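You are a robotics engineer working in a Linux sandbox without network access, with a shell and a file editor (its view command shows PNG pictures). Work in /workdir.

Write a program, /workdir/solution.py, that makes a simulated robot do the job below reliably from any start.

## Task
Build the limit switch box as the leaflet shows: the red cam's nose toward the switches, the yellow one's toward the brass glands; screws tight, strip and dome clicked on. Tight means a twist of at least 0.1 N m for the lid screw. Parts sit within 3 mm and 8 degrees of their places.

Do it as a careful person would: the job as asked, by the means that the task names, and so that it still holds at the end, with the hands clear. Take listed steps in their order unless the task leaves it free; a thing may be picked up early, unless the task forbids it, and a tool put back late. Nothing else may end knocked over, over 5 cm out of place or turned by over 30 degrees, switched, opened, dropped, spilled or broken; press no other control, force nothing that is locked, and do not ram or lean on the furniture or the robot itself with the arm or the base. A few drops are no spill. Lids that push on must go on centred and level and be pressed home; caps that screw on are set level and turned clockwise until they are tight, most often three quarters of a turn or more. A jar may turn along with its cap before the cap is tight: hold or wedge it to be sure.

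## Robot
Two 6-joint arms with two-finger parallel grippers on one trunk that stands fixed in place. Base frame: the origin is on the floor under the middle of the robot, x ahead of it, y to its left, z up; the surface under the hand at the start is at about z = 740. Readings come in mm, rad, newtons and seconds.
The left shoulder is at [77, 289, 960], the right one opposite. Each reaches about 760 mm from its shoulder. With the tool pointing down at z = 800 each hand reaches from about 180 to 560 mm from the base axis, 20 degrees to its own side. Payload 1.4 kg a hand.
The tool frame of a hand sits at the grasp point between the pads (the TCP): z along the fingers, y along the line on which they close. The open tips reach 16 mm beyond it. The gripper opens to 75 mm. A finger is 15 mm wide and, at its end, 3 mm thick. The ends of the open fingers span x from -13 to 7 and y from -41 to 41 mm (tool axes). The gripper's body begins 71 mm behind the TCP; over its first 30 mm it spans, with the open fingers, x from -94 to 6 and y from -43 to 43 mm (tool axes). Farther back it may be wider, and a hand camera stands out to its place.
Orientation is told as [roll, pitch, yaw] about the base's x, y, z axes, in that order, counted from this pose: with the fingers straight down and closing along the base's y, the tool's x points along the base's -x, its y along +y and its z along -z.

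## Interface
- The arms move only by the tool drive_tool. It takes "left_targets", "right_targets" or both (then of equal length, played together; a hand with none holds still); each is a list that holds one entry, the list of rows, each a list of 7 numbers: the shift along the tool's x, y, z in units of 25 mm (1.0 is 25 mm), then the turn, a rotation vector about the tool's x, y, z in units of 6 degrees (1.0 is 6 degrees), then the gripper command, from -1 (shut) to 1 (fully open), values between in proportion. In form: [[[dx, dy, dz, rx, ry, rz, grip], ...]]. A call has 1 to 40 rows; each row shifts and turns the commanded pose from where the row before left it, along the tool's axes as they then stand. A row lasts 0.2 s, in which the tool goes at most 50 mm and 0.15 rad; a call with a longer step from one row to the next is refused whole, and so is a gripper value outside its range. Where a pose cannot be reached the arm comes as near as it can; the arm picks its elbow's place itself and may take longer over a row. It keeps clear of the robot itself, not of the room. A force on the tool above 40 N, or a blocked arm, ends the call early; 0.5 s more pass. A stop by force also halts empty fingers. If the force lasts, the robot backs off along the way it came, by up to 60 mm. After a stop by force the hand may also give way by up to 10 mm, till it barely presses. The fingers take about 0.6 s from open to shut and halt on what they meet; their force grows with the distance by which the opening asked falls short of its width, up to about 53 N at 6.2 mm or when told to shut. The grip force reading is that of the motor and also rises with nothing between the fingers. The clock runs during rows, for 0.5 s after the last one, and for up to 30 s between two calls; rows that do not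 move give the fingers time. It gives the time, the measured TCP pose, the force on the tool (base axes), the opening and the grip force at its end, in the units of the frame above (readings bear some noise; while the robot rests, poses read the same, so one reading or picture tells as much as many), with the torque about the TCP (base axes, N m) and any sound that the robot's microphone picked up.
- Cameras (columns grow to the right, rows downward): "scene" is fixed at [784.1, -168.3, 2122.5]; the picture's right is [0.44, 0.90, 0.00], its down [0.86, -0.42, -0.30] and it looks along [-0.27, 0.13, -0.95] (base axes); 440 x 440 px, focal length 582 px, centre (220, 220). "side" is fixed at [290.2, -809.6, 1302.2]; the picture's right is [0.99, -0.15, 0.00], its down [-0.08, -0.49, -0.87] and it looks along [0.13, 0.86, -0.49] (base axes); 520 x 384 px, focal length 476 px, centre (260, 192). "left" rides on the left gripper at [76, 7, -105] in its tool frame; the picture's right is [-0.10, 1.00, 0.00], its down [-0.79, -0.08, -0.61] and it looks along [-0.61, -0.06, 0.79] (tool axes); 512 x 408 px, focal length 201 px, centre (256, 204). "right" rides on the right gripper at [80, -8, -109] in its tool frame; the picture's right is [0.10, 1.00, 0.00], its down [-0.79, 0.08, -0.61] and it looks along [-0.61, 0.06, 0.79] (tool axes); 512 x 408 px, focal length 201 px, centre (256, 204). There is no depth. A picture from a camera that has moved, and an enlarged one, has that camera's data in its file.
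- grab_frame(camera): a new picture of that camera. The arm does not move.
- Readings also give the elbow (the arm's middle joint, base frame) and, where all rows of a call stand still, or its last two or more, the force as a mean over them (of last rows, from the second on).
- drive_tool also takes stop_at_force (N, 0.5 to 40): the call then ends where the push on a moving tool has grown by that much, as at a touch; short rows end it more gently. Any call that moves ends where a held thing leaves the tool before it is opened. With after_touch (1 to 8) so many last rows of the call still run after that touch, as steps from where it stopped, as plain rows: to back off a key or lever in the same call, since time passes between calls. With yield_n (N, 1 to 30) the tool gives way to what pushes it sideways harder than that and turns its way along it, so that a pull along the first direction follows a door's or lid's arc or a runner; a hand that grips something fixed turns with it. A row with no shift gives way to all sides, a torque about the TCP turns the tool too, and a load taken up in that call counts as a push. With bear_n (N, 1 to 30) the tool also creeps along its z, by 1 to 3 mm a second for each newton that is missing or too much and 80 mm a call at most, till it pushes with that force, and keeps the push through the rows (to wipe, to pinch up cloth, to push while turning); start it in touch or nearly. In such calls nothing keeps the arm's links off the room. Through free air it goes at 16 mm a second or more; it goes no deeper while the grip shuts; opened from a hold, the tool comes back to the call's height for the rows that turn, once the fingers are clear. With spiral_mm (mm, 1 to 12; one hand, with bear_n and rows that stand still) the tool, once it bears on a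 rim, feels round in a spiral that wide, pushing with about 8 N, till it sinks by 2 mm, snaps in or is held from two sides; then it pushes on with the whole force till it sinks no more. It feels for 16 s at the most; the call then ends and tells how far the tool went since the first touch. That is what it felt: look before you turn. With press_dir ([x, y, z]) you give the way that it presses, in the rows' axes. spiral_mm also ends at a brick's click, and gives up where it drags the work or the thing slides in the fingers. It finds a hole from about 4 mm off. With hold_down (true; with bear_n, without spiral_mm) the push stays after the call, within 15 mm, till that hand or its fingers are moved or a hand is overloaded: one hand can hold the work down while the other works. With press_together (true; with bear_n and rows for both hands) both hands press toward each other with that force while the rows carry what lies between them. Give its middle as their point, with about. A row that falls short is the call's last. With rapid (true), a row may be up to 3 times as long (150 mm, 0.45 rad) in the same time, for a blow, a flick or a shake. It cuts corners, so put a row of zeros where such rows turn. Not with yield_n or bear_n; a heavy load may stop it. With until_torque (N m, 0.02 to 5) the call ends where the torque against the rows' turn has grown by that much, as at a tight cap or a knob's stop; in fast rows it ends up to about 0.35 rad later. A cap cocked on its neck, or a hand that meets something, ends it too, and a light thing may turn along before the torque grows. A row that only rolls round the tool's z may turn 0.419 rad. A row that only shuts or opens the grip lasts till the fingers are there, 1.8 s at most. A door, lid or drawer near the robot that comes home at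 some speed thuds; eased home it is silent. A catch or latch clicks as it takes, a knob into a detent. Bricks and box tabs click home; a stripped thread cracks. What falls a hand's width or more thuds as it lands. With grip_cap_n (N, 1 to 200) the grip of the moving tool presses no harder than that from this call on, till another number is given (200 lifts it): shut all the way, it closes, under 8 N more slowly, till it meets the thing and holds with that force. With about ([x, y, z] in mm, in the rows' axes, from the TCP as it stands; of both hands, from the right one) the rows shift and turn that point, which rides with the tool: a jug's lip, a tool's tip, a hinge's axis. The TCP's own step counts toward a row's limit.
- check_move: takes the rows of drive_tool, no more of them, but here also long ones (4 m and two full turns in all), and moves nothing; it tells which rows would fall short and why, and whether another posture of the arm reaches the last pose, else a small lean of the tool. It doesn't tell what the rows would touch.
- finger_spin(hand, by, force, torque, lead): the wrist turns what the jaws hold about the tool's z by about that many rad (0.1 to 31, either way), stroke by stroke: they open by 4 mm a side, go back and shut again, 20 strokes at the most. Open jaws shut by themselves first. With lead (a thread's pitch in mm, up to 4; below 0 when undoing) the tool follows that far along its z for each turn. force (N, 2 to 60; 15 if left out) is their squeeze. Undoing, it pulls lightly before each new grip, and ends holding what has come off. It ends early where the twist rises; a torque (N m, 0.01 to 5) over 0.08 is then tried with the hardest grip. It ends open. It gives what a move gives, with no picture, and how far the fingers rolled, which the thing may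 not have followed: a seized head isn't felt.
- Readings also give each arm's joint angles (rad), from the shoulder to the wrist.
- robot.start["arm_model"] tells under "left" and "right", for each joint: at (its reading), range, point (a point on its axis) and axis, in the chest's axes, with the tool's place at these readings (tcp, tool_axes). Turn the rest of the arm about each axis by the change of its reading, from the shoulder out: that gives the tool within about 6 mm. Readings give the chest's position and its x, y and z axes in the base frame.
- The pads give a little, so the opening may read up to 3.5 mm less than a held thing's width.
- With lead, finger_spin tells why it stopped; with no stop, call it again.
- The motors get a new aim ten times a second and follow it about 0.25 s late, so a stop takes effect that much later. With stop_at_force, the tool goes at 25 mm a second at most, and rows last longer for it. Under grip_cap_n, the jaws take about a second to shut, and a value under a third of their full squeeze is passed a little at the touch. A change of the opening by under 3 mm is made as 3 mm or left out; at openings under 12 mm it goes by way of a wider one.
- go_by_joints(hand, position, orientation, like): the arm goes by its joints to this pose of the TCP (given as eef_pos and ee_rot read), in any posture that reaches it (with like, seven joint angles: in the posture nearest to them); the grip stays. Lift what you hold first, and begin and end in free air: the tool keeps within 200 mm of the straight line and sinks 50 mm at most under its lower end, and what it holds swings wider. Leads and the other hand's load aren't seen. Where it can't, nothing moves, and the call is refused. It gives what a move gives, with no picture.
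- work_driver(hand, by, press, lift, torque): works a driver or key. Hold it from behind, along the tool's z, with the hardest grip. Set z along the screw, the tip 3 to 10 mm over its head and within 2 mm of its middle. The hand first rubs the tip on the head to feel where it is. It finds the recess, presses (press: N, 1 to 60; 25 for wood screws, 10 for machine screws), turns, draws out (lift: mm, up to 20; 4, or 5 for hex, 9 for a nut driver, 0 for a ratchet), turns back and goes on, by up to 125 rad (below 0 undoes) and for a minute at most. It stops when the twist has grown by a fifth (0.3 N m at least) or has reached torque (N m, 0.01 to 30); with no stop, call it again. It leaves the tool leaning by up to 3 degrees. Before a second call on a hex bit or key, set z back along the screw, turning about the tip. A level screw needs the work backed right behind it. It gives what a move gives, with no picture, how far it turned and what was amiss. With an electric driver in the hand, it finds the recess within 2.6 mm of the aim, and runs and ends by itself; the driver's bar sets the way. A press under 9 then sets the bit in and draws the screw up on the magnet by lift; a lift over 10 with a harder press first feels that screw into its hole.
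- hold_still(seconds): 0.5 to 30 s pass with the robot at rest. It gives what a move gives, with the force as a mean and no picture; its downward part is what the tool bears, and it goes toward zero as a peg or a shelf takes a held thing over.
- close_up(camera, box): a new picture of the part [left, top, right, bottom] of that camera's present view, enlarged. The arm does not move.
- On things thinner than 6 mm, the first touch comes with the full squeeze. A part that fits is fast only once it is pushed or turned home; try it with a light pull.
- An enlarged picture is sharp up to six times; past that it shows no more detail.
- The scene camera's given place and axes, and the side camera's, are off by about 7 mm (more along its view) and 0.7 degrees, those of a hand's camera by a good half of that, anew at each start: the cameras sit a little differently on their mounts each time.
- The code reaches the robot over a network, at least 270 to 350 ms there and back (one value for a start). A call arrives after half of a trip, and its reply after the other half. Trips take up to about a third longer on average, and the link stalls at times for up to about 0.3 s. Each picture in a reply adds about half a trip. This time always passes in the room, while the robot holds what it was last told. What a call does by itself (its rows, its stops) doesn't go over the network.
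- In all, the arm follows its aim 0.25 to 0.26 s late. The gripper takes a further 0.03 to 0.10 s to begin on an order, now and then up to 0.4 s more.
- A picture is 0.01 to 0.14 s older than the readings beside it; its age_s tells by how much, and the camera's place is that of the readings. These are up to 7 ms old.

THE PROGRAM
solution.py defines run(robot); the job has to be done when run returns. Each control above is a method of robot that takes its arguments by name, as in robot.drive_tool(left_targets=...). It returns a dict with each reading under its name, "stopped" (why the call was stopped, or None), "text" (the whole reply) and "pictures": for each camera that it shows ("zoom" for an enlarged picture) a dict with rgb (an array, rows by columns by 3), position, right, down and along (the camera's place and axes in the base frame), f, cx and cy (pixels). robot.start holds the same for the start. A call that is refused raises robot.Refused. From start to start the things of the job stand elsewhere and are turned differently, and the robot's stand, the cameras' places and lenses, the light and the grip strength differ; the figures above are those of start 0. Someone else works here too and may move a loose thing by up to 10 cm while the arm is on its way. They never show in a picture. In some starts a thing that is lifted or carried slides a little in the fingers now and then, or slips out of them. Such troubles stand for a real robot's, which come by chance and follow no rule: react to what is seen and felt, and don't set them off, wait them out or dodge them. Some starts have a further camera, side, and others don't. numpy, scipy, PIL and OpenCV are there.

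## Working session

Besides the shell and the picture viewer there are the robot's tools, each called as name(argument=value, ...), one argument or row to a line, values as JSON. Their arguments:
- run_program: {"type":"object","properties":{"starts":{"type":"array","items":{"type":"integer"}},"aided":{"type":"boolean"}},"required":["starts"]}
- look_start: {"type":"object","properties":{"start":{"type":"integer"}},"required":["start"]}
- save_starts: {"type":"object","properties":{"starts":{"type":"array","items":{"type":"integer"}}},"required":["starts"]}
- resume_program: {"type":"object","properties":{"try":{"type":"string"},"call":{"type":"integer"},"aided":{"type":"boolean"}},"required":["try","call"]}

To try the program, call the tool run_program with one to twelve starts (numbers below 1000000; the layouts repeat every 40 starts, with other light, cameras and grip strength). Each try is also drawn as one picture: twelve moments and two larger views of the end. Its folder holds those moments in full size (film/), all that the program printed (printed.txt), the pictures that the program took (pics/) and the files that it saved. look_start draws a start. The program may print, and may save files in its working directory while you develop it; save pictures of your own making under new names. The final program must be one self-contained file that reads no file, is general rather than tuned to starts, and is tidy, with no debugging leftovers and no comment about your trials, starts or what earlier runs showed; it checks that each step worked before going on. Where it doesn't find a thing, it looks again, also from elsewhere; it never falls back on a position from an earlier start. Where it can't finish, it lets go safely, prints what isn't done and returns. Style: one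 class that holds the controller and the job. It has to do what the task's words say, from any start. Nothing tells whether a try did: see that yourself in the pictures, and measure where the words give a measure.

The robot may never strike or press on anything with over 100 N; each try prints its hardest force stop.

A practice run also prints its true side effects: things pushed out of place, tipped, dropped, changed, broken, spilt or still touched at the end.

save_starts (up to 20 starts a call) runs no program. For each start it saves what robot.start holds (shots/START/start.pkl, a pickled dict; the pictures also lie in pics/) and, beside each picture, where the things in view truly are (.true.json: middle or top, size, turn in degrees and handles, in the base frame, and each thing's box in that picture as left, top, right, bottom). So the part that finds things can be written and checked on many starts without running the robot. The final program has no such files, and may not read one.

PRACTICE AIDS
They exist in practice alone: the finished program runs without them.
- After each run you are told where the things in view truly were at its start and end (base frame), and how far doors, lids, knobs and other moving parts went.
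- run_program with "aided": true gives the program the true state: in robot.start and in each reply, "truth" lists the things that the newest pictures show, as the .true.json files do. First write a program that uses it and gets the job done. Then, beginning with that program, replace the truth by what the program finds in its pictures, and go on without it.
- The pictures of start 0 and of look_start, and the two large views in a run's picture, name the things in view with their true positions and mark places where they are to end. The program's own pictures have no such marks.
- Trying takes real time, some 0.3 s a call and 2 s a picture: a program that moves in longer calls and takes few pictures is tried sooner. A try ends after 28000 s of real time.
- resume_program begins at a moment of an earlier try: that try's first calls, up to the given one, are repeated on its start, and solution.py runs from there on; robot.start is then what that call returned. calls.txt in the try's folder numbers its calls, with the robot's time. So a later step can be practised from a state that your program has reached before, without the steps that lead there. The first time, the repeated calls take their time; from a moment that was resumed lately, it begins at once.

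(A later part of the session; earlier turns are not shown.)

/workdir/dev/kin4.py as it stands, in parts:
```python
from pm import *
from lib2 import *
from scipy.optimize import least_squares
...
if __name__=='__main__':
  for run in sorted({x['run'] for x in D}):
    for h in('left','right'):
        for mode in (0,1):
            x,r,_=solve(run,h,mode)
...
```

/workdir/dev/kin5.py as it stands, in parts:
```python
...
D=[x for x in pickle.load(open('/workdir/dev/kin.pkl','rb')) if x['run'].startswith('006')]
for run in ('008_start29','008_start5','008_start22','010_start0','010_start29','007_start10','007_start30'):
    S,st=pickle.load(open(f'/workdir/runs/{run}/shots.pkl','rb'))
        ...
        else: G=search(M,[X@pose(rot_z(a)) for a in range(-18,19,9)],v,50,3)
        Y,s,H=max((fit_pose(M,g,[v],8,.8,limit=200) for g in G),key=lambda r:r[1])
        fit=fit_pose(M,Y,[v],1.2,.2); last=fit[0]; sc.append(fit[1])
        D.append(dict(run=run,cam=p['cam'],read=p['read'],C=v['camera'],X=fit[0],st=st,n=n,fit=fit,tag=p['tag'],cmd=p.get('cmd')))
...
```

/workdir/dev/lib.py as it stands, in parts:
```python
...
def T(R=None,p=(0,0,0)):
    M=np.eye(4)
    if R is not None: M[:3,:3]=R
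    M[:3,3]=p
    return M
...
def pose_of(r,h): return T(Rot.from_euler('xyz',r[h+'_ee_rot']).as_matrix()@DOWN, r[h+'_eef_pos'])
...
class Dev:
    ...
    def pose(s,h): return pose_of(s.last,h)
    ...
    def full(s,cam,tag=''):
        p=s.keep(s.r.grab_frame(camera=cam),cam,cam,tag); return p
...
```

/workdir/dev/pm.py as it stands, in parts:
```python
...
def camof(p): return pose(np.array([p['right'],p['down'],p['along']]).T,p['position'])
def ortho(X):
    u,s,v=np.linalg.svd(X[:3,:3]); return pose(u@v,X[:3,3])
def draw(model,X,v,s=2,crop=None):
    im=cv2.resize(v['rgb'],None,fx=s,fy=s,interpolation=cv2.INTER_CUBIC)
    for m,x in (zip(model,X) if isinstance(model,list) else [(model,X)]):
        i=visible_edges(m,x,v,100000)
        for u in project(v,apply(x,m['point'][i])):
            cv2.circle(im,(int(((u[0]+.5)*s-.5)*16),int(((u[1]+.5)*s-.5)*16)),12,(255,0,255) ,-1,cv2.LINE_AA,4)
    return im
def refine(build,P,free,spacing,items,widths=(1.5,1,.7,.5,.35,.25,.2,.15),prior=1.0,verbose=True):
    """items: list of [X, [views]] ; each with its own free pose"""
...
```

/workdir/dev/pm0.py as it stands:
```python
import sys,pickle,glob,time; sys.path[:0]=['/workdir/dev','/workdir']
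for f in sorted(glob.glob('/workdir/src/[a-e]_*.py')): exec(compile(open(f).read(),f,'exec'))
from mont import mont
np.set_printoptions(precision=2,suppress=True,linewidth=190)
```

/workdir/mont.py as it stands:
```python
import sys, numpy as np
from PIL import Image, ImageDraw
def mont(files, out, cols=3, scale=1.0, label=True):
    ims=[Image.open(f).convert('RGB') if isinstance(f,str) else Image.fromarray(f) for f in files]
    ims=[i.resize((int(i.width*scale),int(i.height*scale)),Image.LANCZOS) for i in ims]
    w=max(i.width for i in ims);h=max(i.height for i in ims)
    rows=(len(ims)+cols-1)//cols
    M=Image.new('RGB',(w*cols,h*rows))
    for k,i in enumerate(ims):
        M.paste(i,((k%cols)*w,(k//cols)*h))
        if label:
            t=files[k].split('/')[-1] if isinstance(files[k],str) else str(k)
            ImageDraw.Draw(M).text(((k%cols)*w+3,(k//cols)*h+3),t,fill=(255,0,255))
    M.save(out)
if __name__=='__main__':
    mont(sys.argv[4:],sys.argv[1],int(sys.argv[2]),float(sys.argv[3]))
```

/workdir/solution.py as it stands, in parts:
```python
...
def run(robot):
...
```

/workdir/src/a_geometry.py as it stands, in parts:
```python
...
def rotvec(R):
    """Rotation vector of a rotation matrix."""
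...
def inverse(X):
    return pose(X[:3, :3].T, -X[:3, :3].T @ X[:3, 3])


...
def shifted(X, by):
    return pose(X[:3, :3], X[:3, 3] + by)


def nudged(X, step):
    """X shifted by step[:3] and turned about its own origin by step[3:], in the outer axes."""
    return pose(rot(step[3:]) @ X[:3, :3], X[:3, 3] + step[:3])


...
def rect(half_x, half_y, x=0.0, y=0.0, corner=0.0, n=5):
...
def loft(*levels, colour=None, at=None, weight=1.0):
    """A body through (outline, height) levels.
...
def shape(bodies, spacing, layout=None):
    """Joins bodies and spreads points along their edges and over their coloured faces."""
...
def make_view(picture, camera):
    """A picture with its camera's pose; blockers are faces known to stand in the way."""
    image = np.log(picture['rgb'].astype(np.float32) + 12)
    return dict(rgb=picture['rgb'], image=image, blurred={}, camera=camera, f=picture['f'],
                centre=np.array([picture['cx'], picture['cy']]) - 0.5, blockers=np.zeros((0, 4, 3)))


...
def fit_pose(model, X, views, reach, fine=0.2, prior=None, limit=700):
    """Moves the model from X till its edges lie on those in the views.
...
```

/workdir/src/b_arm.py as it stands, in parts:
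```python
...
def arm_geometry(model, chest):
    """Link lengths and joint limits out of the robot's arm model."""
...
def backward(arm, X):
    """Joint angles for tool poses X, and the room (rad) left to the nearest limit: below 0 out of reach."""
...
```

View /tmp/a.png

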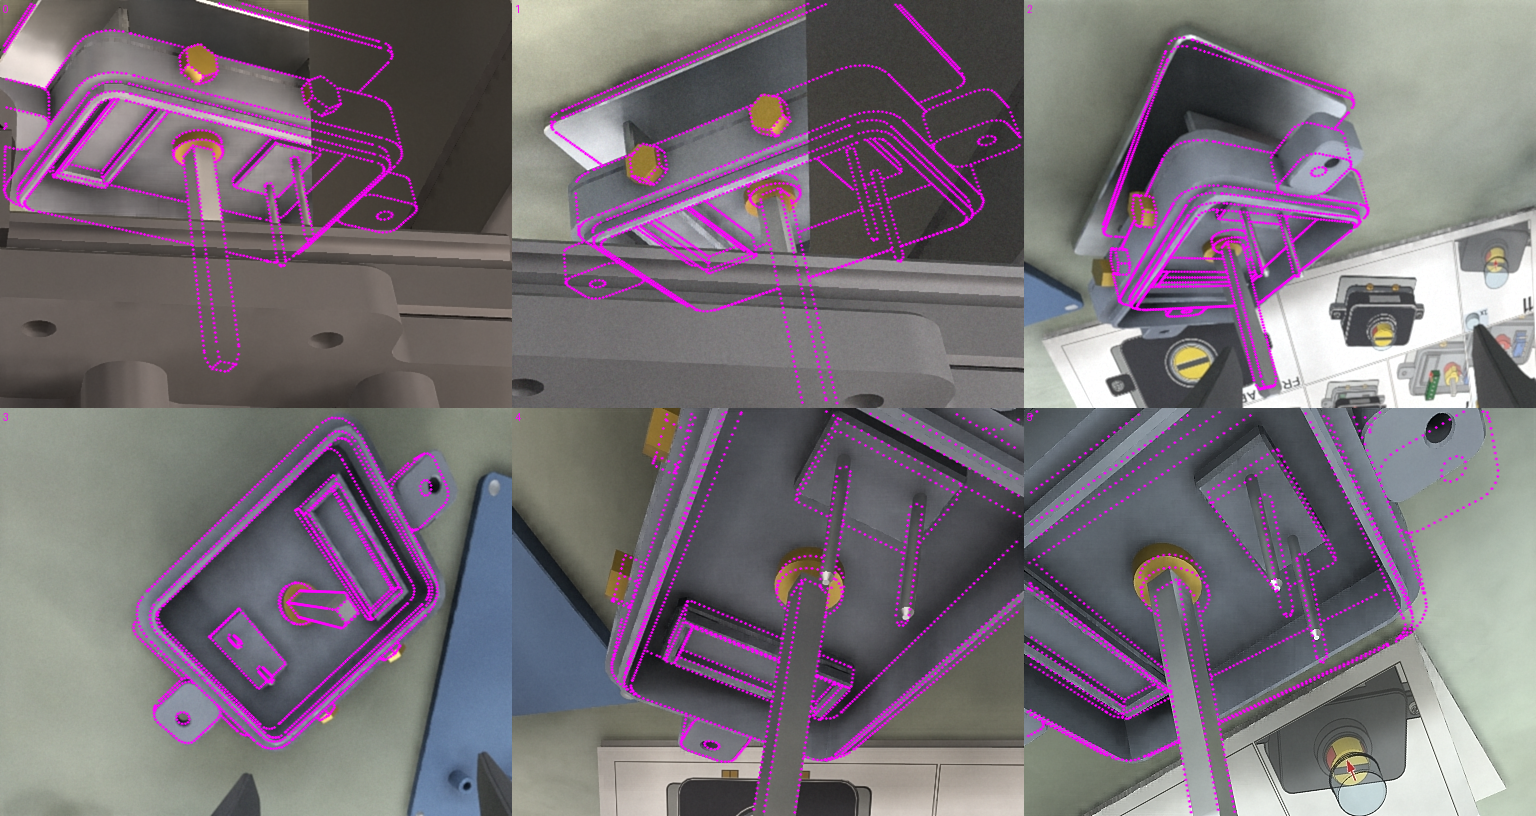

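```bash
cd /workdir/dev; export OMP_NUM_THREADS=1 OPENBLAS_NUM_THREADS=1; cat > /tmp/r.py <<'EOF'
import sys; sys.path[:0]=['/workdir/dev']
from pm import *
import lib
D=[x for x in pickle.load(open('/workdir/dev/kin5.pkl','rb')) if x['run']=='010_start0']
st=D[0]['st']; A=arm_geometry(st['arm_model']['right'],np.array(st['chest position']))
G0=lib.pose_of(D[0]['read'],'right'); mount=inverse(G0)@D[0]['C']
for k,x in enumerate(D):
    G=lib.pose_of(x['read'],'right'); T=D[0]['X']@inverse(x['X'])@x['C']@inverse(mount)
    qc=backward(A,x['cmd'])[0]; q=backward(A,G)[0]
    if k<36 or 52<k<66 or k>84: print(k,x['tag'][:3],'cmd',x['cmd'][:3,3]-D[0]['cmd'][:3,3],'read',G[:3,3]-G0[:3,3],'true',(T[:3,3]-G0[:3,3]).round(1),'dq',((qc-q)*1000).round().astype(int),x['read']['right_ft_force'])
print(G0[:3,3],D[0]['cmd'][:3,3])
EOF
python3 /tmp/r.py | sed 's/  */ /g'
```

```text
0 fir cmd [0. 0. 0.] read [0. 0. 0.] true [ 0. -0. -0.] dq [-3 1 2 -3 2 -1] [-0.4, 0.3, -0.7]
1 lin cmd [0.6 0. 0. ] read [0. 0. 0.3] true [-0.1 0.1 0.9] dq [-4 3 0 -3 2 0] [-0.8, 0.1, -1.3]
2 lin cmd [1.2 0. 0. ] read [ 1.1 -0.1 0.4] true [ 0.7 -0.1 1. ] dq [-3 3 1 -3 2 0] [-1.0, -0.8, -0.2]
3 lin cmd [1.8 0. 0. ] read [ 1.1 -0.1 0. ] true [ 1.1 -0. 0.4] dq [-4 3 -2 -2 2 0] [-0.5, -0.3, 0.5]
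4 lin cmd [2.4 0. 0. ] read [2.5 0.5 0.5] true [1.9 0.4 1. ] dq [-5 2 3 -3 2 1] [-1.0, -0.1, 0.7]
5 lin cmd [3. 0. 0.] read [2.6 0.6 0.5] true [1.9 0.5 0.9] dq [-6 3 1 -3 2 2] [-0.9, 0.3, 0.0]
6 lin cmd [3.6 0. 0. ] read [2.6 0.6 0.5] true [2.1 0.5 0.8] dq [-6 5 -2 -2 2 3] [-1.2, -0.6, -0.4]
7 lin cmd [4.2 0. 0. ] read [ 3.2 0.2 -0.3] true [ 3.1 -0.1 0.1] dq [-5 4 -3 -1 2 1] [-0.8, -1.0, -0.6]
8 lin cmd [3.6 0. 0. ] read [ 3. 0.4 -0.2] true [ 3.2 -0.1 0.2] dq [-5 2 -1 -2 2 1] [-1.0, 0.3, -0.1]
9 lin cmd [3. 0. 0.] read [ 3.3 0.2 -0.1] true [3.1 0. 0. ] dq [-2 0 3 -2 1 2] [0.7, 0.8, -0.1]
10 lin cmd [2.4 0. 0. ] read [ 3. 0.4 -0.2] true [3. 0.1 0. ] dq [-3 -2 5 -3 1 1] [-0.9, 0.1, -0.1]
11 lin cmd [1.8 0. 0. ] read [ 2.3 -0.5 -0.7] true [ 1.8 -0.4 -0.5] dq [-1 -3 3 -3 2 -1] [1.5, 1.3, 0.2]
12 lin cmd [1.2 0. 0. ] read [ 1.3 0.3 -1.5] true [ 1.7 -0.6 -1.3] dq [-4 -5 3 -2 2 2] [0.5, 0.1, 0.1]
13 lin cmd [0.6 0. 0. ] read [ 0.6 -0.3 -1.2] true [ 0.4 -1. -0.7] dq [-2 -4 2 -3 2 2] [0.2, 0.8, -0.5]
14 lin cmd [0. 0. 0.] read [-0.2 0.1 -2.2] true [-0.5 -1.2 -1.5] dq [-3 -5 0 1 1 3] [0.8, 1.3, 0.1]
15 lin cmd [-0.6 0. 0. ] read [-0.6 -0.7 -1. ] true [-1. -1.6 -0.4] dq [-1 -1 0 -1 2 2] [0.0, 0.3, 0.2]
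16 lin cmd [-1.2 0. 0. ] read [-1.4 -0.4 -1. ] true [-1.5 -1.6 -0.6] dq [-2 1 -2 1 1 1] [1.2, -1.1, 1.2]
17 lin cmd [-1.8 0. 0. ] read [-1.9 -0.5 -1.3] true [-2.2 -1.6 -0.5] dq [-1 -2 -1 0 2 2] [0.8, 0.9, 0.1]
18 lin cmd [-1.8 0.6 0. ] read [-2. -0.5 -1.3] true [-2.1 -1.5 -0.5] dq [ 0 -1 -2 0 2 0] [1.2, 0.4, 0.1]
19 lin cmd [-1.8 1.2 0. ] read [-2. -0.3 -1.3] true [-2.3 -1.7 -0.5] dq [ 1 0 -3 1 2 -1] [-0.4, -0.4, 0.1]
20 lin cmd [-1.8 1.8 0. ] read [-2.4 0.6 -1.2] true [-2.2 -0.5 -0.9] dq [ 0 1 -4 0 2 1] [-0.2, -0.5, -0.1]
21 lin cmd [-1.8 2.4 0. ] read [-2.5 1.1 -1.1] true [-2.3 0.1 -0.6] dq [ 0 2 -4 0 2 1] [-0.8, -0.5, 0.0]
22 lin cmd [-1.8 3. 0. ] read [-1.9 1.9 -0.8] true [-1.4 0.9 -0.5] dq [ 1 1 -2 0 1 1] [-2.5, -2.3, -0.2]
23 lin cmd [-1.8 3.6 0. ] read [-1.8 3.6 -0.1] true [-1.1 2.7 -0.3] dq [-3 2 0 -1 2 5] [1.5, 0.1, -0.3]
24 lin cmd [-1.8 4.2 0. ] read [-1.1 3.9 0. ] true [-0.6 3. 0. ] dq [-1 2 1 0 3 3] [-0.6, -1.2, 0.3]
25 lin cmd [-1.8 3.6 0. ] read [-1. 3.7 0.1] true [-0.7 3. 0.1] dq [-2 1 2 0 3 3] [-0.9, -1.4, 0.5]
26 lin cmd [-1.8 3. 0. ] read [-0.6 3.3 -0.1] true [-0.6 2.6 0.2] dq [-2 -1 4 0 2 5] [-0.2, 0.6, 0.9]
27 lin cmd [-1.8 2.4 0. ] read [-1. 2.5 -0.2] true [-0.9 2.3 -0.1] dq [-2 -1 4 -1 2 3] [0.6, 0.8, 0.2]
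28 lin cmd [-1.8 1.8 0. ] read [-1.4 1.6 -0.7] true [-1.5 1.9 -0.9] dq [-1 -1 2 -1 1 2] [1.1, 0.0, 0.3]
29 lin cmd [-1.8 1.2 0. ] read [-1.5 1.6 -0.7] true [-1.6 2.1 -0.8] dq [-3 -2 2 -1 1 4] [0.6, 1.2, -1.0]
30 lin cmd [-1.8 0.6 0. ] read [-1.3 0.2 -1.3] true [-2. 0.6 -0.9] dq [-1 -4 2 -1 2 3] [0.0, 0.0, -0.3]
31 lin cmd [-1.8 0. 0. ] read [-1.2 -0.3 -1.2] true [-1.6 -0. -1.3] dq [-1 -6 5 -3 2 3] [-0.5, 0.6, -0.4]
32 lin cmd [-1.8 -0.6 0. ] read [-1.5 -0.3 -1. ] true [-2. -0.4 -0.6] dq [-3 -4 3 -2 2 5] [0.5, -0.7, 0.1]
33 lin cmd [-1.8 -1.2 0. ] read [-1.5 -0.3 -1. ] true [-2.1 -0.4 -0.5] dq [-5 -5 4 -2 2 7] [1.3, 0.3, -0.2]
34 lin cmd [-1.8 -1.8 0. ] read [-1.3 -1.9 -1.5] true [-2.1 -2.1 -1. ] dq [-2 -5 2 0 2 4] [1.1, 0.6, 0.3]
35 lin cmd [-1.8 -1.8 0.6] read [-1.4 -2.4 -1.5] true [-1.8 -2.2 -1.3] dq [-1 -6 1 1 2 3] [-0.4, 0.8, -0.3]
53 sti cmd [-1.39 -0.81 -1.4 ] read [-2. -1.8 -1.3] true [-2.2 -2.2 -0.7] dq [ 0 4 -2 -3 1 0] [-0.4, 0.2, 0.1]
54 ran cmd [-2.95 0.27 -0.87] read [-2.4 -1.4 -1.2] true [-2.7 -2.4 -0.6] dq [ 3 1 1 -2 1 -3] [1.5, -0.1, -0.5]
55 ran cmd [-3.59 0.97 -0.43] read [-2.6 -0.9 -1.3] true [-2.3 -2. -0.8] dq [ 4 -1 1 0 1 -3] [-0.7, 0.3, -0.2]
56 ran cmd [-3.24 1. 0.23] read [-2.6 -0.9 -1.3] true [-2.5 -2. -0.9] dq [ 4 -1 -3 3 1 -3] [0.1, -0.4, 0.5]
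57 ran cmd [-4.12 0.81 -0.35] read [-3. -0.4 -1.1] true [-2.9 -1.3 -1.1] dq [ 2 -2 3 -1 1 -1] [2.4, 0.3, 0.5]
58 ran cmd [-3.41 0.86 -0.7 ] read [-2.6 -0.5 -1.5] true [-2.8 -1.2 -0.8] dq [ 2 0 -1 1 2 -1] [0.6, 0.4, -0.2]
59 ran cmd [-4.34 0.55 -0.69] read [-2.6 -0.5 -1.5] true [-2.7 -1.3 -0.8] dq [ 2 -3 4 0 2 -1] [0.9, 0.2, -0.4]
60 ran cmd [-4.67 2.1 0.51] read [-4.7 1.2 -1.4] true [-4. -0.1 -1.3] dq [ 0 -3 -2 1 2 1] [0.0, -0.3, -0.5]
61 ran cmd [-7.93 -0.17 0.3 ] read [-6.7 -0.2 -1.3] true [-12.3 -2.7 -0.2] dq [-1 -8 6 -1 2 2] [0.5, 1.0, -0.9]
62 sti cmd [-7.93 -0.17 0.3 ] read [-6.8 -0.2 -1.3] true [-12.7 -2.5 -0.3] dq [-1 -8 5 -1 2 2] [1.7, 0.0, -0.6]
63 ran cmd [-8.43 0.09 0.57] read [-7.2 -0.2 -0.8] true [-8.7 -1.5 -0.6] dq [ 0 -7 6 -2 2 2] [2.8, 0.1, -0.9]
64 ran cmd [-5.89 -1.24 0.11] read [-6. -1.5 -0.6] true [-6.6 -1. -0.2] dq [-1 0 0 0 1 5] [-1.4, -0.2, 0.3]
65 ran cmd [-3.44 -0.47 0.91] read [-3.4 -0.1 1.1] true [-3.6 -0. 1.5] dq [-4 2 1 -1 2 5] [-0.8, -0.6, -0.3]
85 ret cmd [-4.79 -2. -3.7 ] read [-6.5 -2.2 -5.5] true [-13.1 -3.6 -4.8] dq [-4 0 -6 0 1 3] [1.0, 0.6, 0.9]
86 ret cmd [-4.79 -2. -3.7 ] read [-4.7 -2.7 -4.7] true [-12. -5. -4.] dq [-1 -2 0 -1 2 0] [0.9, 1.1, 0.3]
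87 ret cmd [-4.79 -2. -3.7 ] read [-6.9 -3.5 -7.2] true [-20.5 -4.6 -9.3] dq [ -2 -3 -10 3 3 2] [0.4, 0.5, -0.6]
88 ret cmd [-4.79 -2. -3.7 ] read [-5.5 -2.5 -5.3] true [-26.5 -2.8 -13.5] dq [-3 -4 0 -3 2 1] [-2.9, -1.4, -1.3]
89 ret cmd [-4.79 -2. -3.7 ] read [-3.3 -3. -3.1] true [-3.6 -5. -2.6] dq [ 2 1 5 -3 2 1] [0.6, -0.3, 1.9]
90 ret cmd [-4.79 -2. -3.7 ] read [-5.7 -0.7 -4.3] true [-6.6 -0.5 -4. ] dq [-7 1 -1 -1 1 9] [0.6, 0.4, 0.5]
91 ret cmd [-4.79 -2. -3.7 ] read [-3.6 -2.6 -6.1] true [-3.1 -3.9 -6. ] dq [ 1 -6 0 5 1 2] [-0.7, -0.2, -1.0]
92 ret cmd [-4.79 -2. -3.7 ] read [-2.5 -2.8 -6.3] true [-2.5 -4.1 -5.5] dq [ 3 -9 4 5 1 0] [2.1, 1.0, 0.7]
93 ret cmd [-4.79 -2. -3.7 ] read [-2.5 -0.4 -2.3] true [-2.4 -2.3 -2.2] dq [ -5 -6 17 -10 2 6] [-1.4, -0.9, 0.0]
94 ret cmd [-4.79 -2. -3.7 ] read [-5. -2.4 -6.3] true [-8.7 -4. -4.1] dq [-2 -8 1 0 3 5] [-1.1, 0.0, -1.4]
95 ret cmd [-4.79 -2. -3.7 ] read [-4.9 -2. -2.2] true [-5. -2.9 -1.9] dq [-2 3 6 -9 1 4] [-0.3, -0.3, 0.4]
96 ret cmd [-4.79 -2. -3.7 ] read [-5. -3.9 -5.8] true [-4.2 -5. -5.9] dq [ 3 -3 -3 0 2 0] [-0.3, -0.3, -0.7]
[ 330.2 -199.9 900.3] [ 330.5 -200.45 899.59]
```

```bash
cd /workdir; export OMP_NUM_THREADS=1 OPENBLAS_NUM_THREADS=1; cat >> src/c_search.py <<'EOF'


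def best_fit(model, guesses, views, reach, fine=0.2, prior=None, hops=8):
    """The best fit from several guesses. It is then jolted, in case it has caught on neighbouring edges."""
    def rough(X, far):
        X, score, H = fit_pose(model, X, views, far, 2.5 * fine, prior, 200)
        strain = gap(X, prior[0]) @ prior[1] @ gap(X, prior[0]) if prior else 0
        return X, score - 0.004 * strain, H

    X, score, H = max((rough(X, reach) for X in guesses), key=lambda fit: fit[1])
    dice = np.random.default_rng(0)
    size = np.r_[1, 1, 1, np.full(3, np.sqrt(np.var(model['point'], 0).sum()))]
    for hop in range(hops if score > 0 else 0):
        firm, ways = np.linalg.eigh(H / np.outer(size, size))
        jolt = ways @ (dice.normal(size=6) / np.sqrt(firm / firm[-1] + 0.04)) / size * reach / 5
        X, score, H = max((X, score, H), rough(nudged(X, jolt), reach * 0.6), key=lambda fit: fit[1])
    return fit_pose(model, X, views, 5 * fine, fine, prior)
EOF
cd dev; python3 - <<'EOF'
s=open('kin5.py').read()
s=s.replace("'010_start0','010_start29',","").replace("""        Y,s,H=max((fit_pose(M,g,[v],8,.8,limit=200) for g in G),key=lambda r:r[1])
        fit=fit_pose(M,Y,[v],1.2,.2); last""","        fit=best_fit(M,G,[v],8); last")
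open('kin5.py','w').write(s)
s=open('kin4.py').read().replace('kin.pkl','kin5.pkl').replace("from lib2 import *","import lib").replace("for run in sorted({x['run'] for x in D}):","for run in sorted({x['run'] for x in D if not x['run'].startswith('007')}):").replace("for mode in (0,1):","for mode in (1,):")
open('kin4.py','w').write(s)
EOF
python3 kin5.py; python3 kin4.py | sed 's/  */ /g'
python3 -c "
from pm import *
S,st=pickle.load(open('/workdir/runs/008_start22/shots.pkl','rb'))
ims=[(255*(p['rgb']/255.)**.6).astype(np.uint8)[100:] for p in S if p['tag']=='finger']
mont(ims[:3]+ims[4:5],'/tmp/a.png',2,1.5)"
```

```text
008_start29 [0.72 0.67 0.76 0.73 0.68 0.75 0.7  0.74 0.7  0.73 0.75 0.72 0.63 0.65 0.64 0.68 0.65 0.65 0.66 0.65 0.7  0.7  0.68 0.65] 5
008_start5 [0.59 0.59 0.62 0.61 0.63 0.63 0.56 0.73 0.65 0.66 0.65 0.71 0.67 0.66 0.71 0.67 0.71 0.7  0.62 0.61 0.67] 4
008_start22 [0.75 0.69 0.72 0.72 0.75 0.68 0.71 0.7  0.71 0.74 0.33 0.67 0.69 0.66 0.67 0.65 0.65 0.63 0.66 0.64 0.72 0.7  0.59] 4
007_start10 [0.64 0.68 0.66 0.65] 1
007_start30 [0.7  0.66 0.71 0.72 0.67 0.65] 1
start35 l 26 off [ 0.82 -1.46 0.81 -1.71 -1.73 1.32] comp [ 0.11 -0.01 0.28 0.42 1.03] mount [ 3.8 -2.2 -6.54 0.22 0.5 0.04] rms [0.51 1.02 0.46 0.12 0.14 0.14]
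start35 r 24 off [-0.34 0.56 -0.42 1.11 -1.28 -3.63] comp [ 0.03 0.03 0.66 -0.36 -0.29] mount [ 2.44 3. 1.44 0.13 -0.01 -0.03] rms [0.68 0.86 0.85 0.51 0.1 0.14]
start7 l 26 off [ 0.31 -0.72 0.13 -0.23 -0.07 2.02] comp [0.06 0.12 0.32 0.11 0.54] mount [ 0.53 -1.28 -4.31 0.18 0.19 0.01] rms [0.59 0.76 0.88 0.16 0.14 0.13]
start7 r 25 off [ 0. -0.41 -0.04 -0.22 -0.83 -1.28] comp [ 0.06 0.13 0.06 -0.12 -0.01] mount [ 4.13 -1.8 -3.05 0.17 0.13 0.05] rms [0.78 0.84 0.74 0.14 0.13 0.13]
start22 l 11 off [-0.09 1.49 -2.36 1.02 1.44 -2.13] comp [-0.04 0.32 0.27 -0.81 -0.17] mount [-0.31 3.39 -3.44 0.03 -0.04 -0.05] rms [0.79 0.72 0.8 0.27 0.13 0.19]
start22 r 11 off [-0.08 1.98 -0.91 3.5 -1.55 3.24] comp [-0.04 -0.36 1.22 0.1 0.17] mount [ 5.44 -1.06 5.59 0.35 -0.1 -0.01] rms [0.83 0.69 0.48 0.29 0.17 0.13]
start29 l 15 off [ 0.62 1.65 -2.02 3.97 -0.04 -1.6 ] comp [-0.05 0.28 0.2 -0.99 -0.16] mount [12.46 4.74 -4.27 0.52 -0.01 -0.06] rms [0.82 1.21 1.08 0.28 0.13 0.29]
start29 r 9 off [-0.81 1.22 0.12 2.34 0.29 0.8 ] comp [-0.01 -0.24 0.99 0.24 -0.06] mount [-2.19 -1.07 2.51 -0.04 -0.14 0.02] rms [0.62 0.5 0.46 0.25 0.04 0.13]
start5 l 7 off [ 1.48 4.61 -4.61 8.21 -0.96 -5.71] comp [-0.06 -0.37 1.05 0.07 0.91] mount [-1.99 0.99 6.23 0.01 -0. 0.02] rms [2.96 2.81 0.55 0.15 0.2 0.12]
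start5 r 14 off [-1.05 1.17 -1.94 4.33 1.76 1.21] comp [-0.02 0.2 0.36 0.06 -0.06] mount [-6.73 1.27 9.05 -0.16 0.13 -0.03] rms [0.43 0.58 0.9 0.18 0.12 0.15]
```

View /tmp/a.png

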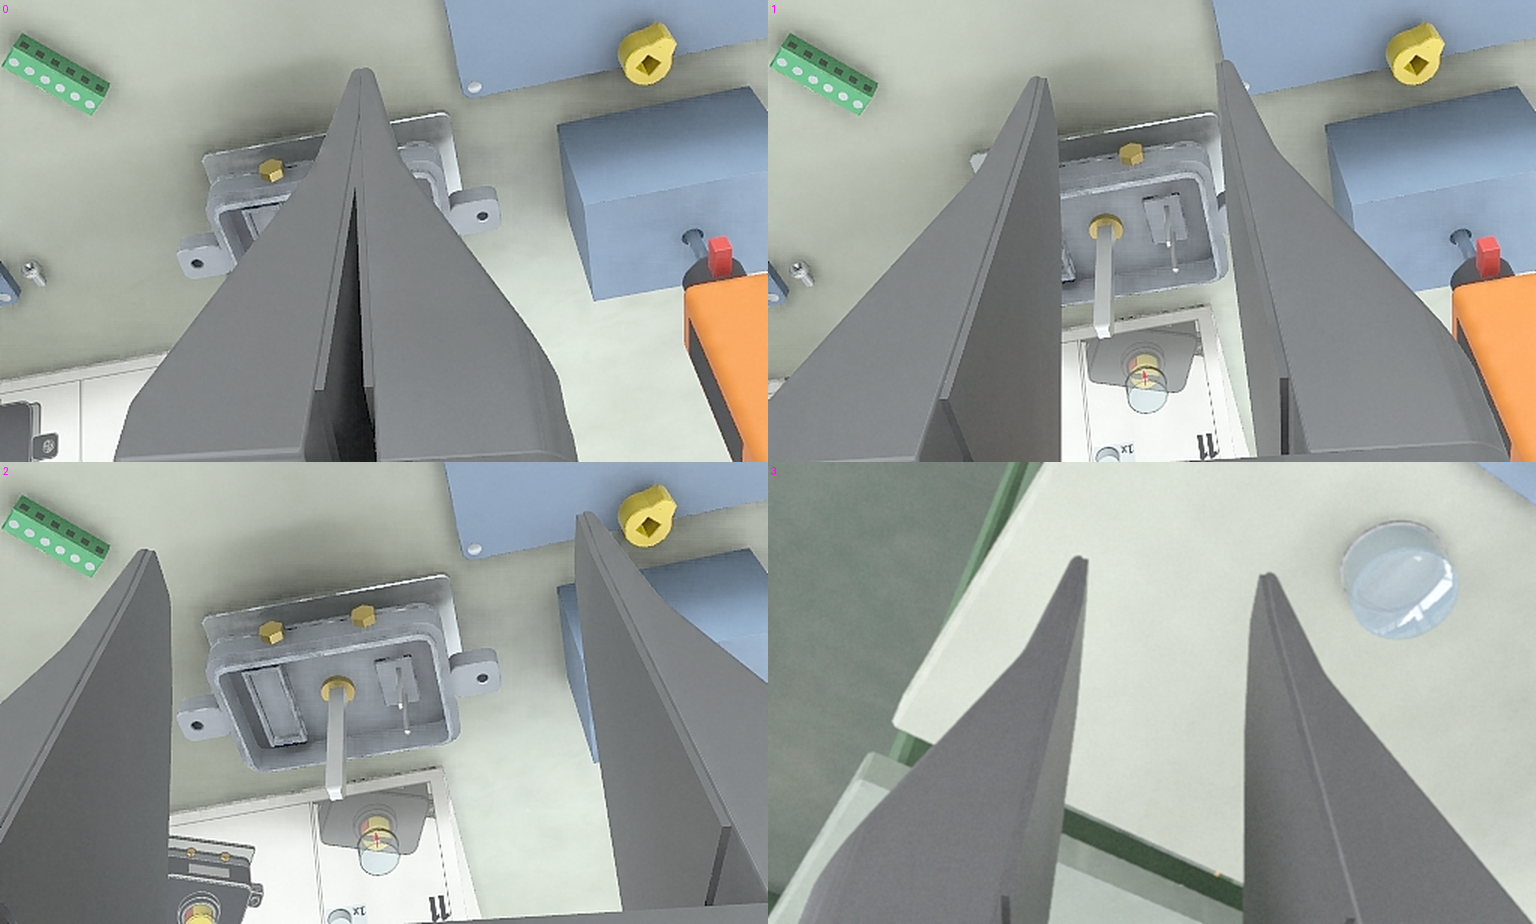

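```bash
cd /workdir/dev; export OMP_NUM_THREADS=1 OPENBLAS_NUM_THREADS=1; cat > fit_finger.py <<'EOF'
from pm import *
import lib
P=dict(f0=6.5,f2=6.5,b0=-4.5,b1=-33,b2=-75,t0=2.6,t1=7.5,t2=19,i0=0,i1=0.3,i2=2,z1=-9,z2=-42,zt=15,tt=2)
def build(P,w=74.9):
    globals().update(P); out=[]
    for s in(-1,1):
        f1=f0+(f2-f0)*.42
        lv=[(b2,f2,i2,t2,z2),(b1,f1,i1,t1,z1),(b0-1,f0,i0,t0,zt),(b0,f0-1,i0,tt,16)]
        out.append(loft(*[(rect((f-b)/2,(t-i)/2,(f+b)/2,s*(w/2+(t+i)/2)),z) for b,f,i,t,z in lv]))
    return out
if __name__=='__main__':
    items=[]; allv=[]
    for run in('006_start7','006_start35','008_start29','008_start5','008_start22'):
        S,st=pickle.load(open(f'/workdir/runs/{run}/shots.pkl','rb'))
        for p in S:
            if p['tag'].startswith('finger') and p['tag']!='fingerfull':
                h=p['cam']; v=make_view(p,ortho(inverse(lib.pose_of(p['read'],h))@camof(p))); v['w']=p['read'][h+'_grip_width']; v['id']=run[9:]+h[0]; allv.append(v)
    prior=(pose(),np.diag([.02]*3+[3e4]*3))
    def fit(v,P):
        M=shape(build(P,v['w']),.7)
        G=[shifted(pose(),d) for d in 6*np.vstack([np.eye(3),-np.eye(3),np.zeros((1,3))])]
        return best_fit(M,G,[v],8,.2,prior),M
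    for rep in range(2):
        items=[[fit(v,P)[0][0],[v],(pose(),np.diag([.05]*3+[3e6]*3))] for v in allv if v['w']>70]
        P=refine(build,P,[k for k in P if k not in('f0','i0','zt')],.7,items,widths=(1.5,1,.7,.5,.35,.25,.2),prior=30)
    ims=[]
    for v in allv:
        (X,s,H),M=fit(v,P); print(v['id'],round(v['w']),X[:3,3],np.degrees(rotvec(X[:3,:3])),round(s,2)); ims.append(draw(M,X,v,1.5))
    pickle.dump(P,open('finger_P.pkl','wb'))
    mont([ims[i][150:] for i in(3,2,-1,-2)],'/tmp/a.png',2,1)
EOF
python3 fit_finger.py | sed 's/  */ /g'
```

```text
{'f0': 6.5, 'f2': 5.91, 'b0': -6.13, 'b1': -33.03, 'b2': -73.92, 't0': 2.53, 't1': 7.23, 't2': 20.88, 'i0': 0.0, 'i1': 1.74, 'i2': 4.18, 'z1': -10.16, 'z2': -43.09, 'zt': 15.0, 'tt': 2.0}
{'f0': 6.5, 'f2': 5.07, 'b0': -6.59, 'b1': -33.4, 'b2': -72.25, 't0': 2.42, 't1': 7.43, 't2': 21.93, 'i0': 0.0, 'i1': 1.78, 'i2': 4.84, 'z1': -10.2, 'z2': -43.26, 'zt': 15.0, 'tt': 2.0}
7l 0 [-1.24 0.32 1.07] [-0.1 -0.12 0.18] 0.36
7l 20 [1.02 0.65 0.61] [-0.37 0.25 -0.7 ] 0.52
7l 45 [-0.52 0.4 3.89] [-0.11 0.2 0.08] 0.52
7l 75 [-0.15 0.48 2.85] [-0.03 0.06 -0. ] 0.64
7r 0 [-5.79 3.34 -0.57] [-0.1 -0.26 -0.19] 0.31
7r 20 [-3.09 3.02 -1.17] [0.09 0.12 0.47] 0.57
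7r 45 [-4.13 3.19 0.91] [-0.21 0.13 -0.18] 0.48
7r 75 [-3.83 3.08 0.14] [-0.35 -0.09 -0.17] 0.58
35l 0 [-4.48 1.64 1.11] [-0.09 -0.47 0.14] 0.28
35l 20 [-4.91 1.56 5.83] [-0.25 0.1 -0.41] 0.47
35l 45 [-4.7 1.6 5.41] [-0.09 -0.12 0.12] 0.51
35l 75 [-4.32 1.68 4.37] [-0.05 -0.41 0.07] 0.59
35r 0 [-5.97 -1.95 -1.41] [-0.11 -0.15 -0.21] 0.41
35r 20 [-3.38 -1.98 -1.17] [0.03 0.35 0.38] 0.45
35r 45 [-3.02 -2.03 -2.05] [-0.09 0.13 -0.19] 0.54
35r 75 [-2.62 -2.06 -2.86] [-0.14 -0.01 -0.2 ] 0.62
29l 0 [-10.47 -4.58 -0.53] [-0.43 -0.16 0.41] 0.35
29l 30 [-11.24 -4.69 4.33] [-0.65 0.37 -0.2 ] 0.55
29l 75 [-11.51 -4.68 4.75] [-0.36 0.25 0.43] 0.63
29r 0 [ 2.06 1.7 -2.77] [-0.07 -0.22 -0.15] 0.38
29r 30 [ 3. 1.72 -0.81] [-0.1 0.15 -0.11] 0.49
29r 75 [ 3.05 1.65 -1.05] [-0.24 -0.05 -0.13] 0.63
5l 0 [ 2.58 -1.88 -3.57] [ 0.05 -0.32 0.12] 0.3
5l 30 [ 3.23 -1.99 -1.03] [ 0.16 0.05 -0.11] 0.49
5l 75 [ 3.62 -1.91 -1.89] [ 0.24 -0.22 0.06] 0.62
5r 0 [ 6.71 -0.6 -10.32] [ 0.03 -0.23 -0.12] 0.36
5r 30 [ 6.87 -0.51 -6.09] [ 0.15 0.19 -0.08] 0.5
5r 75 [ 7.62 -0.71 -7.99] [0.17 0.07 0.06] 0.69
22l 0 [ 0.6 -3.81 -2.02] [-0.09 -0.2 0.2 ] 0.34
22l 30 [ 0.05 -3.98 3.14] [-0.19 0.32 -0.17] 0.51
22l 75 [ 0.64 -3.94 2.02] [0.02 0.16 0.23] 0.61
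22r 0 [-6.52 3.63 -1.82] [-0.17 -0.19 -0.2 ] 0.35
22r 30 [-3.66 3.36 -2.26] [-0.23 0.16 0.09] 0.47
22r 75 [-3.49 3.33 -2.95] [-0.39 -0.03 -0.2 ] 0.58
```

View /tmp/a.png

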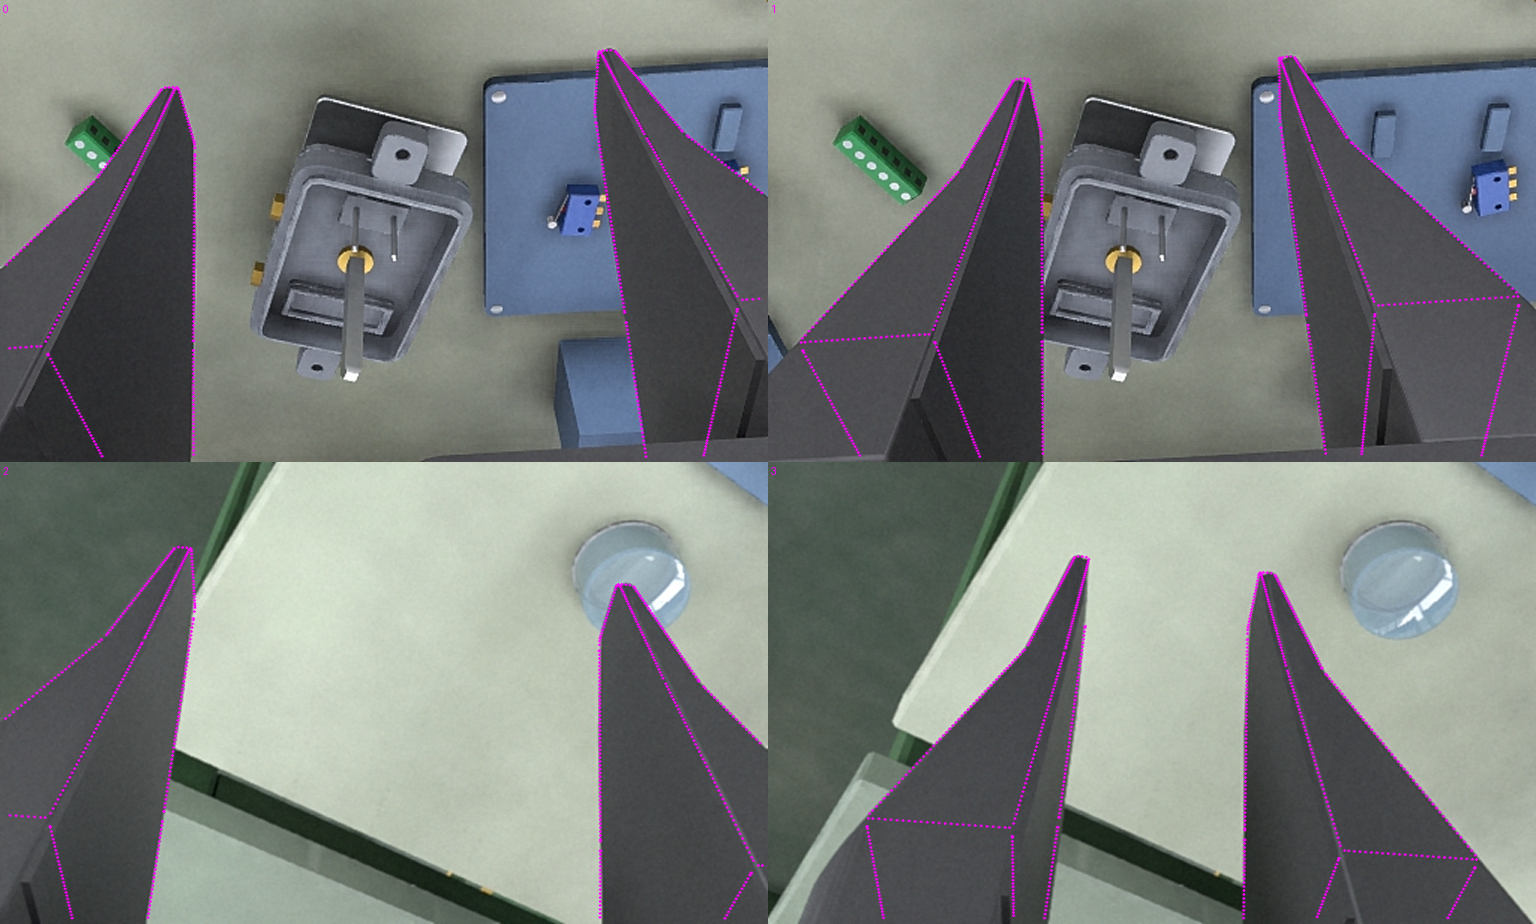

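```bash
cd /workdir/dev
python3 -c "
from pm import *
R={r:pickle.load(open(f'/workdir/runs/008_start{r}/shots.pkl','rb'))[0] for r in(22,29,5)}
def g(r,t,i): return [p['rgb'] for p in R[r] if p['tag']==t][i]
mont([g(22,'red cam',0),g(22,'red cam',2),g(22,'red cam',5),g(22,'yellow cam',1),g(22,'switch spacer',0),g(22,'switch spacer',5),g(29,'terminal strip',0),g(29,'terminal strip',1),g(29,'terminal strip',4),g(5,'lid screw',0),g(5,'lid screw',2),g(5,'lid screw',5),g(22,'beacon drum',1),g(5,'clear dome',0),g(5,'clear dome',2),g(5,'clear dome',5),g(29,'clear dome',1),g(22,'switch box lid',0),g(22,'switch box lid',2),g(5,'switch box lid',4)],'/tmp/a.png',4,.76)"
```

```text
(no output)
```

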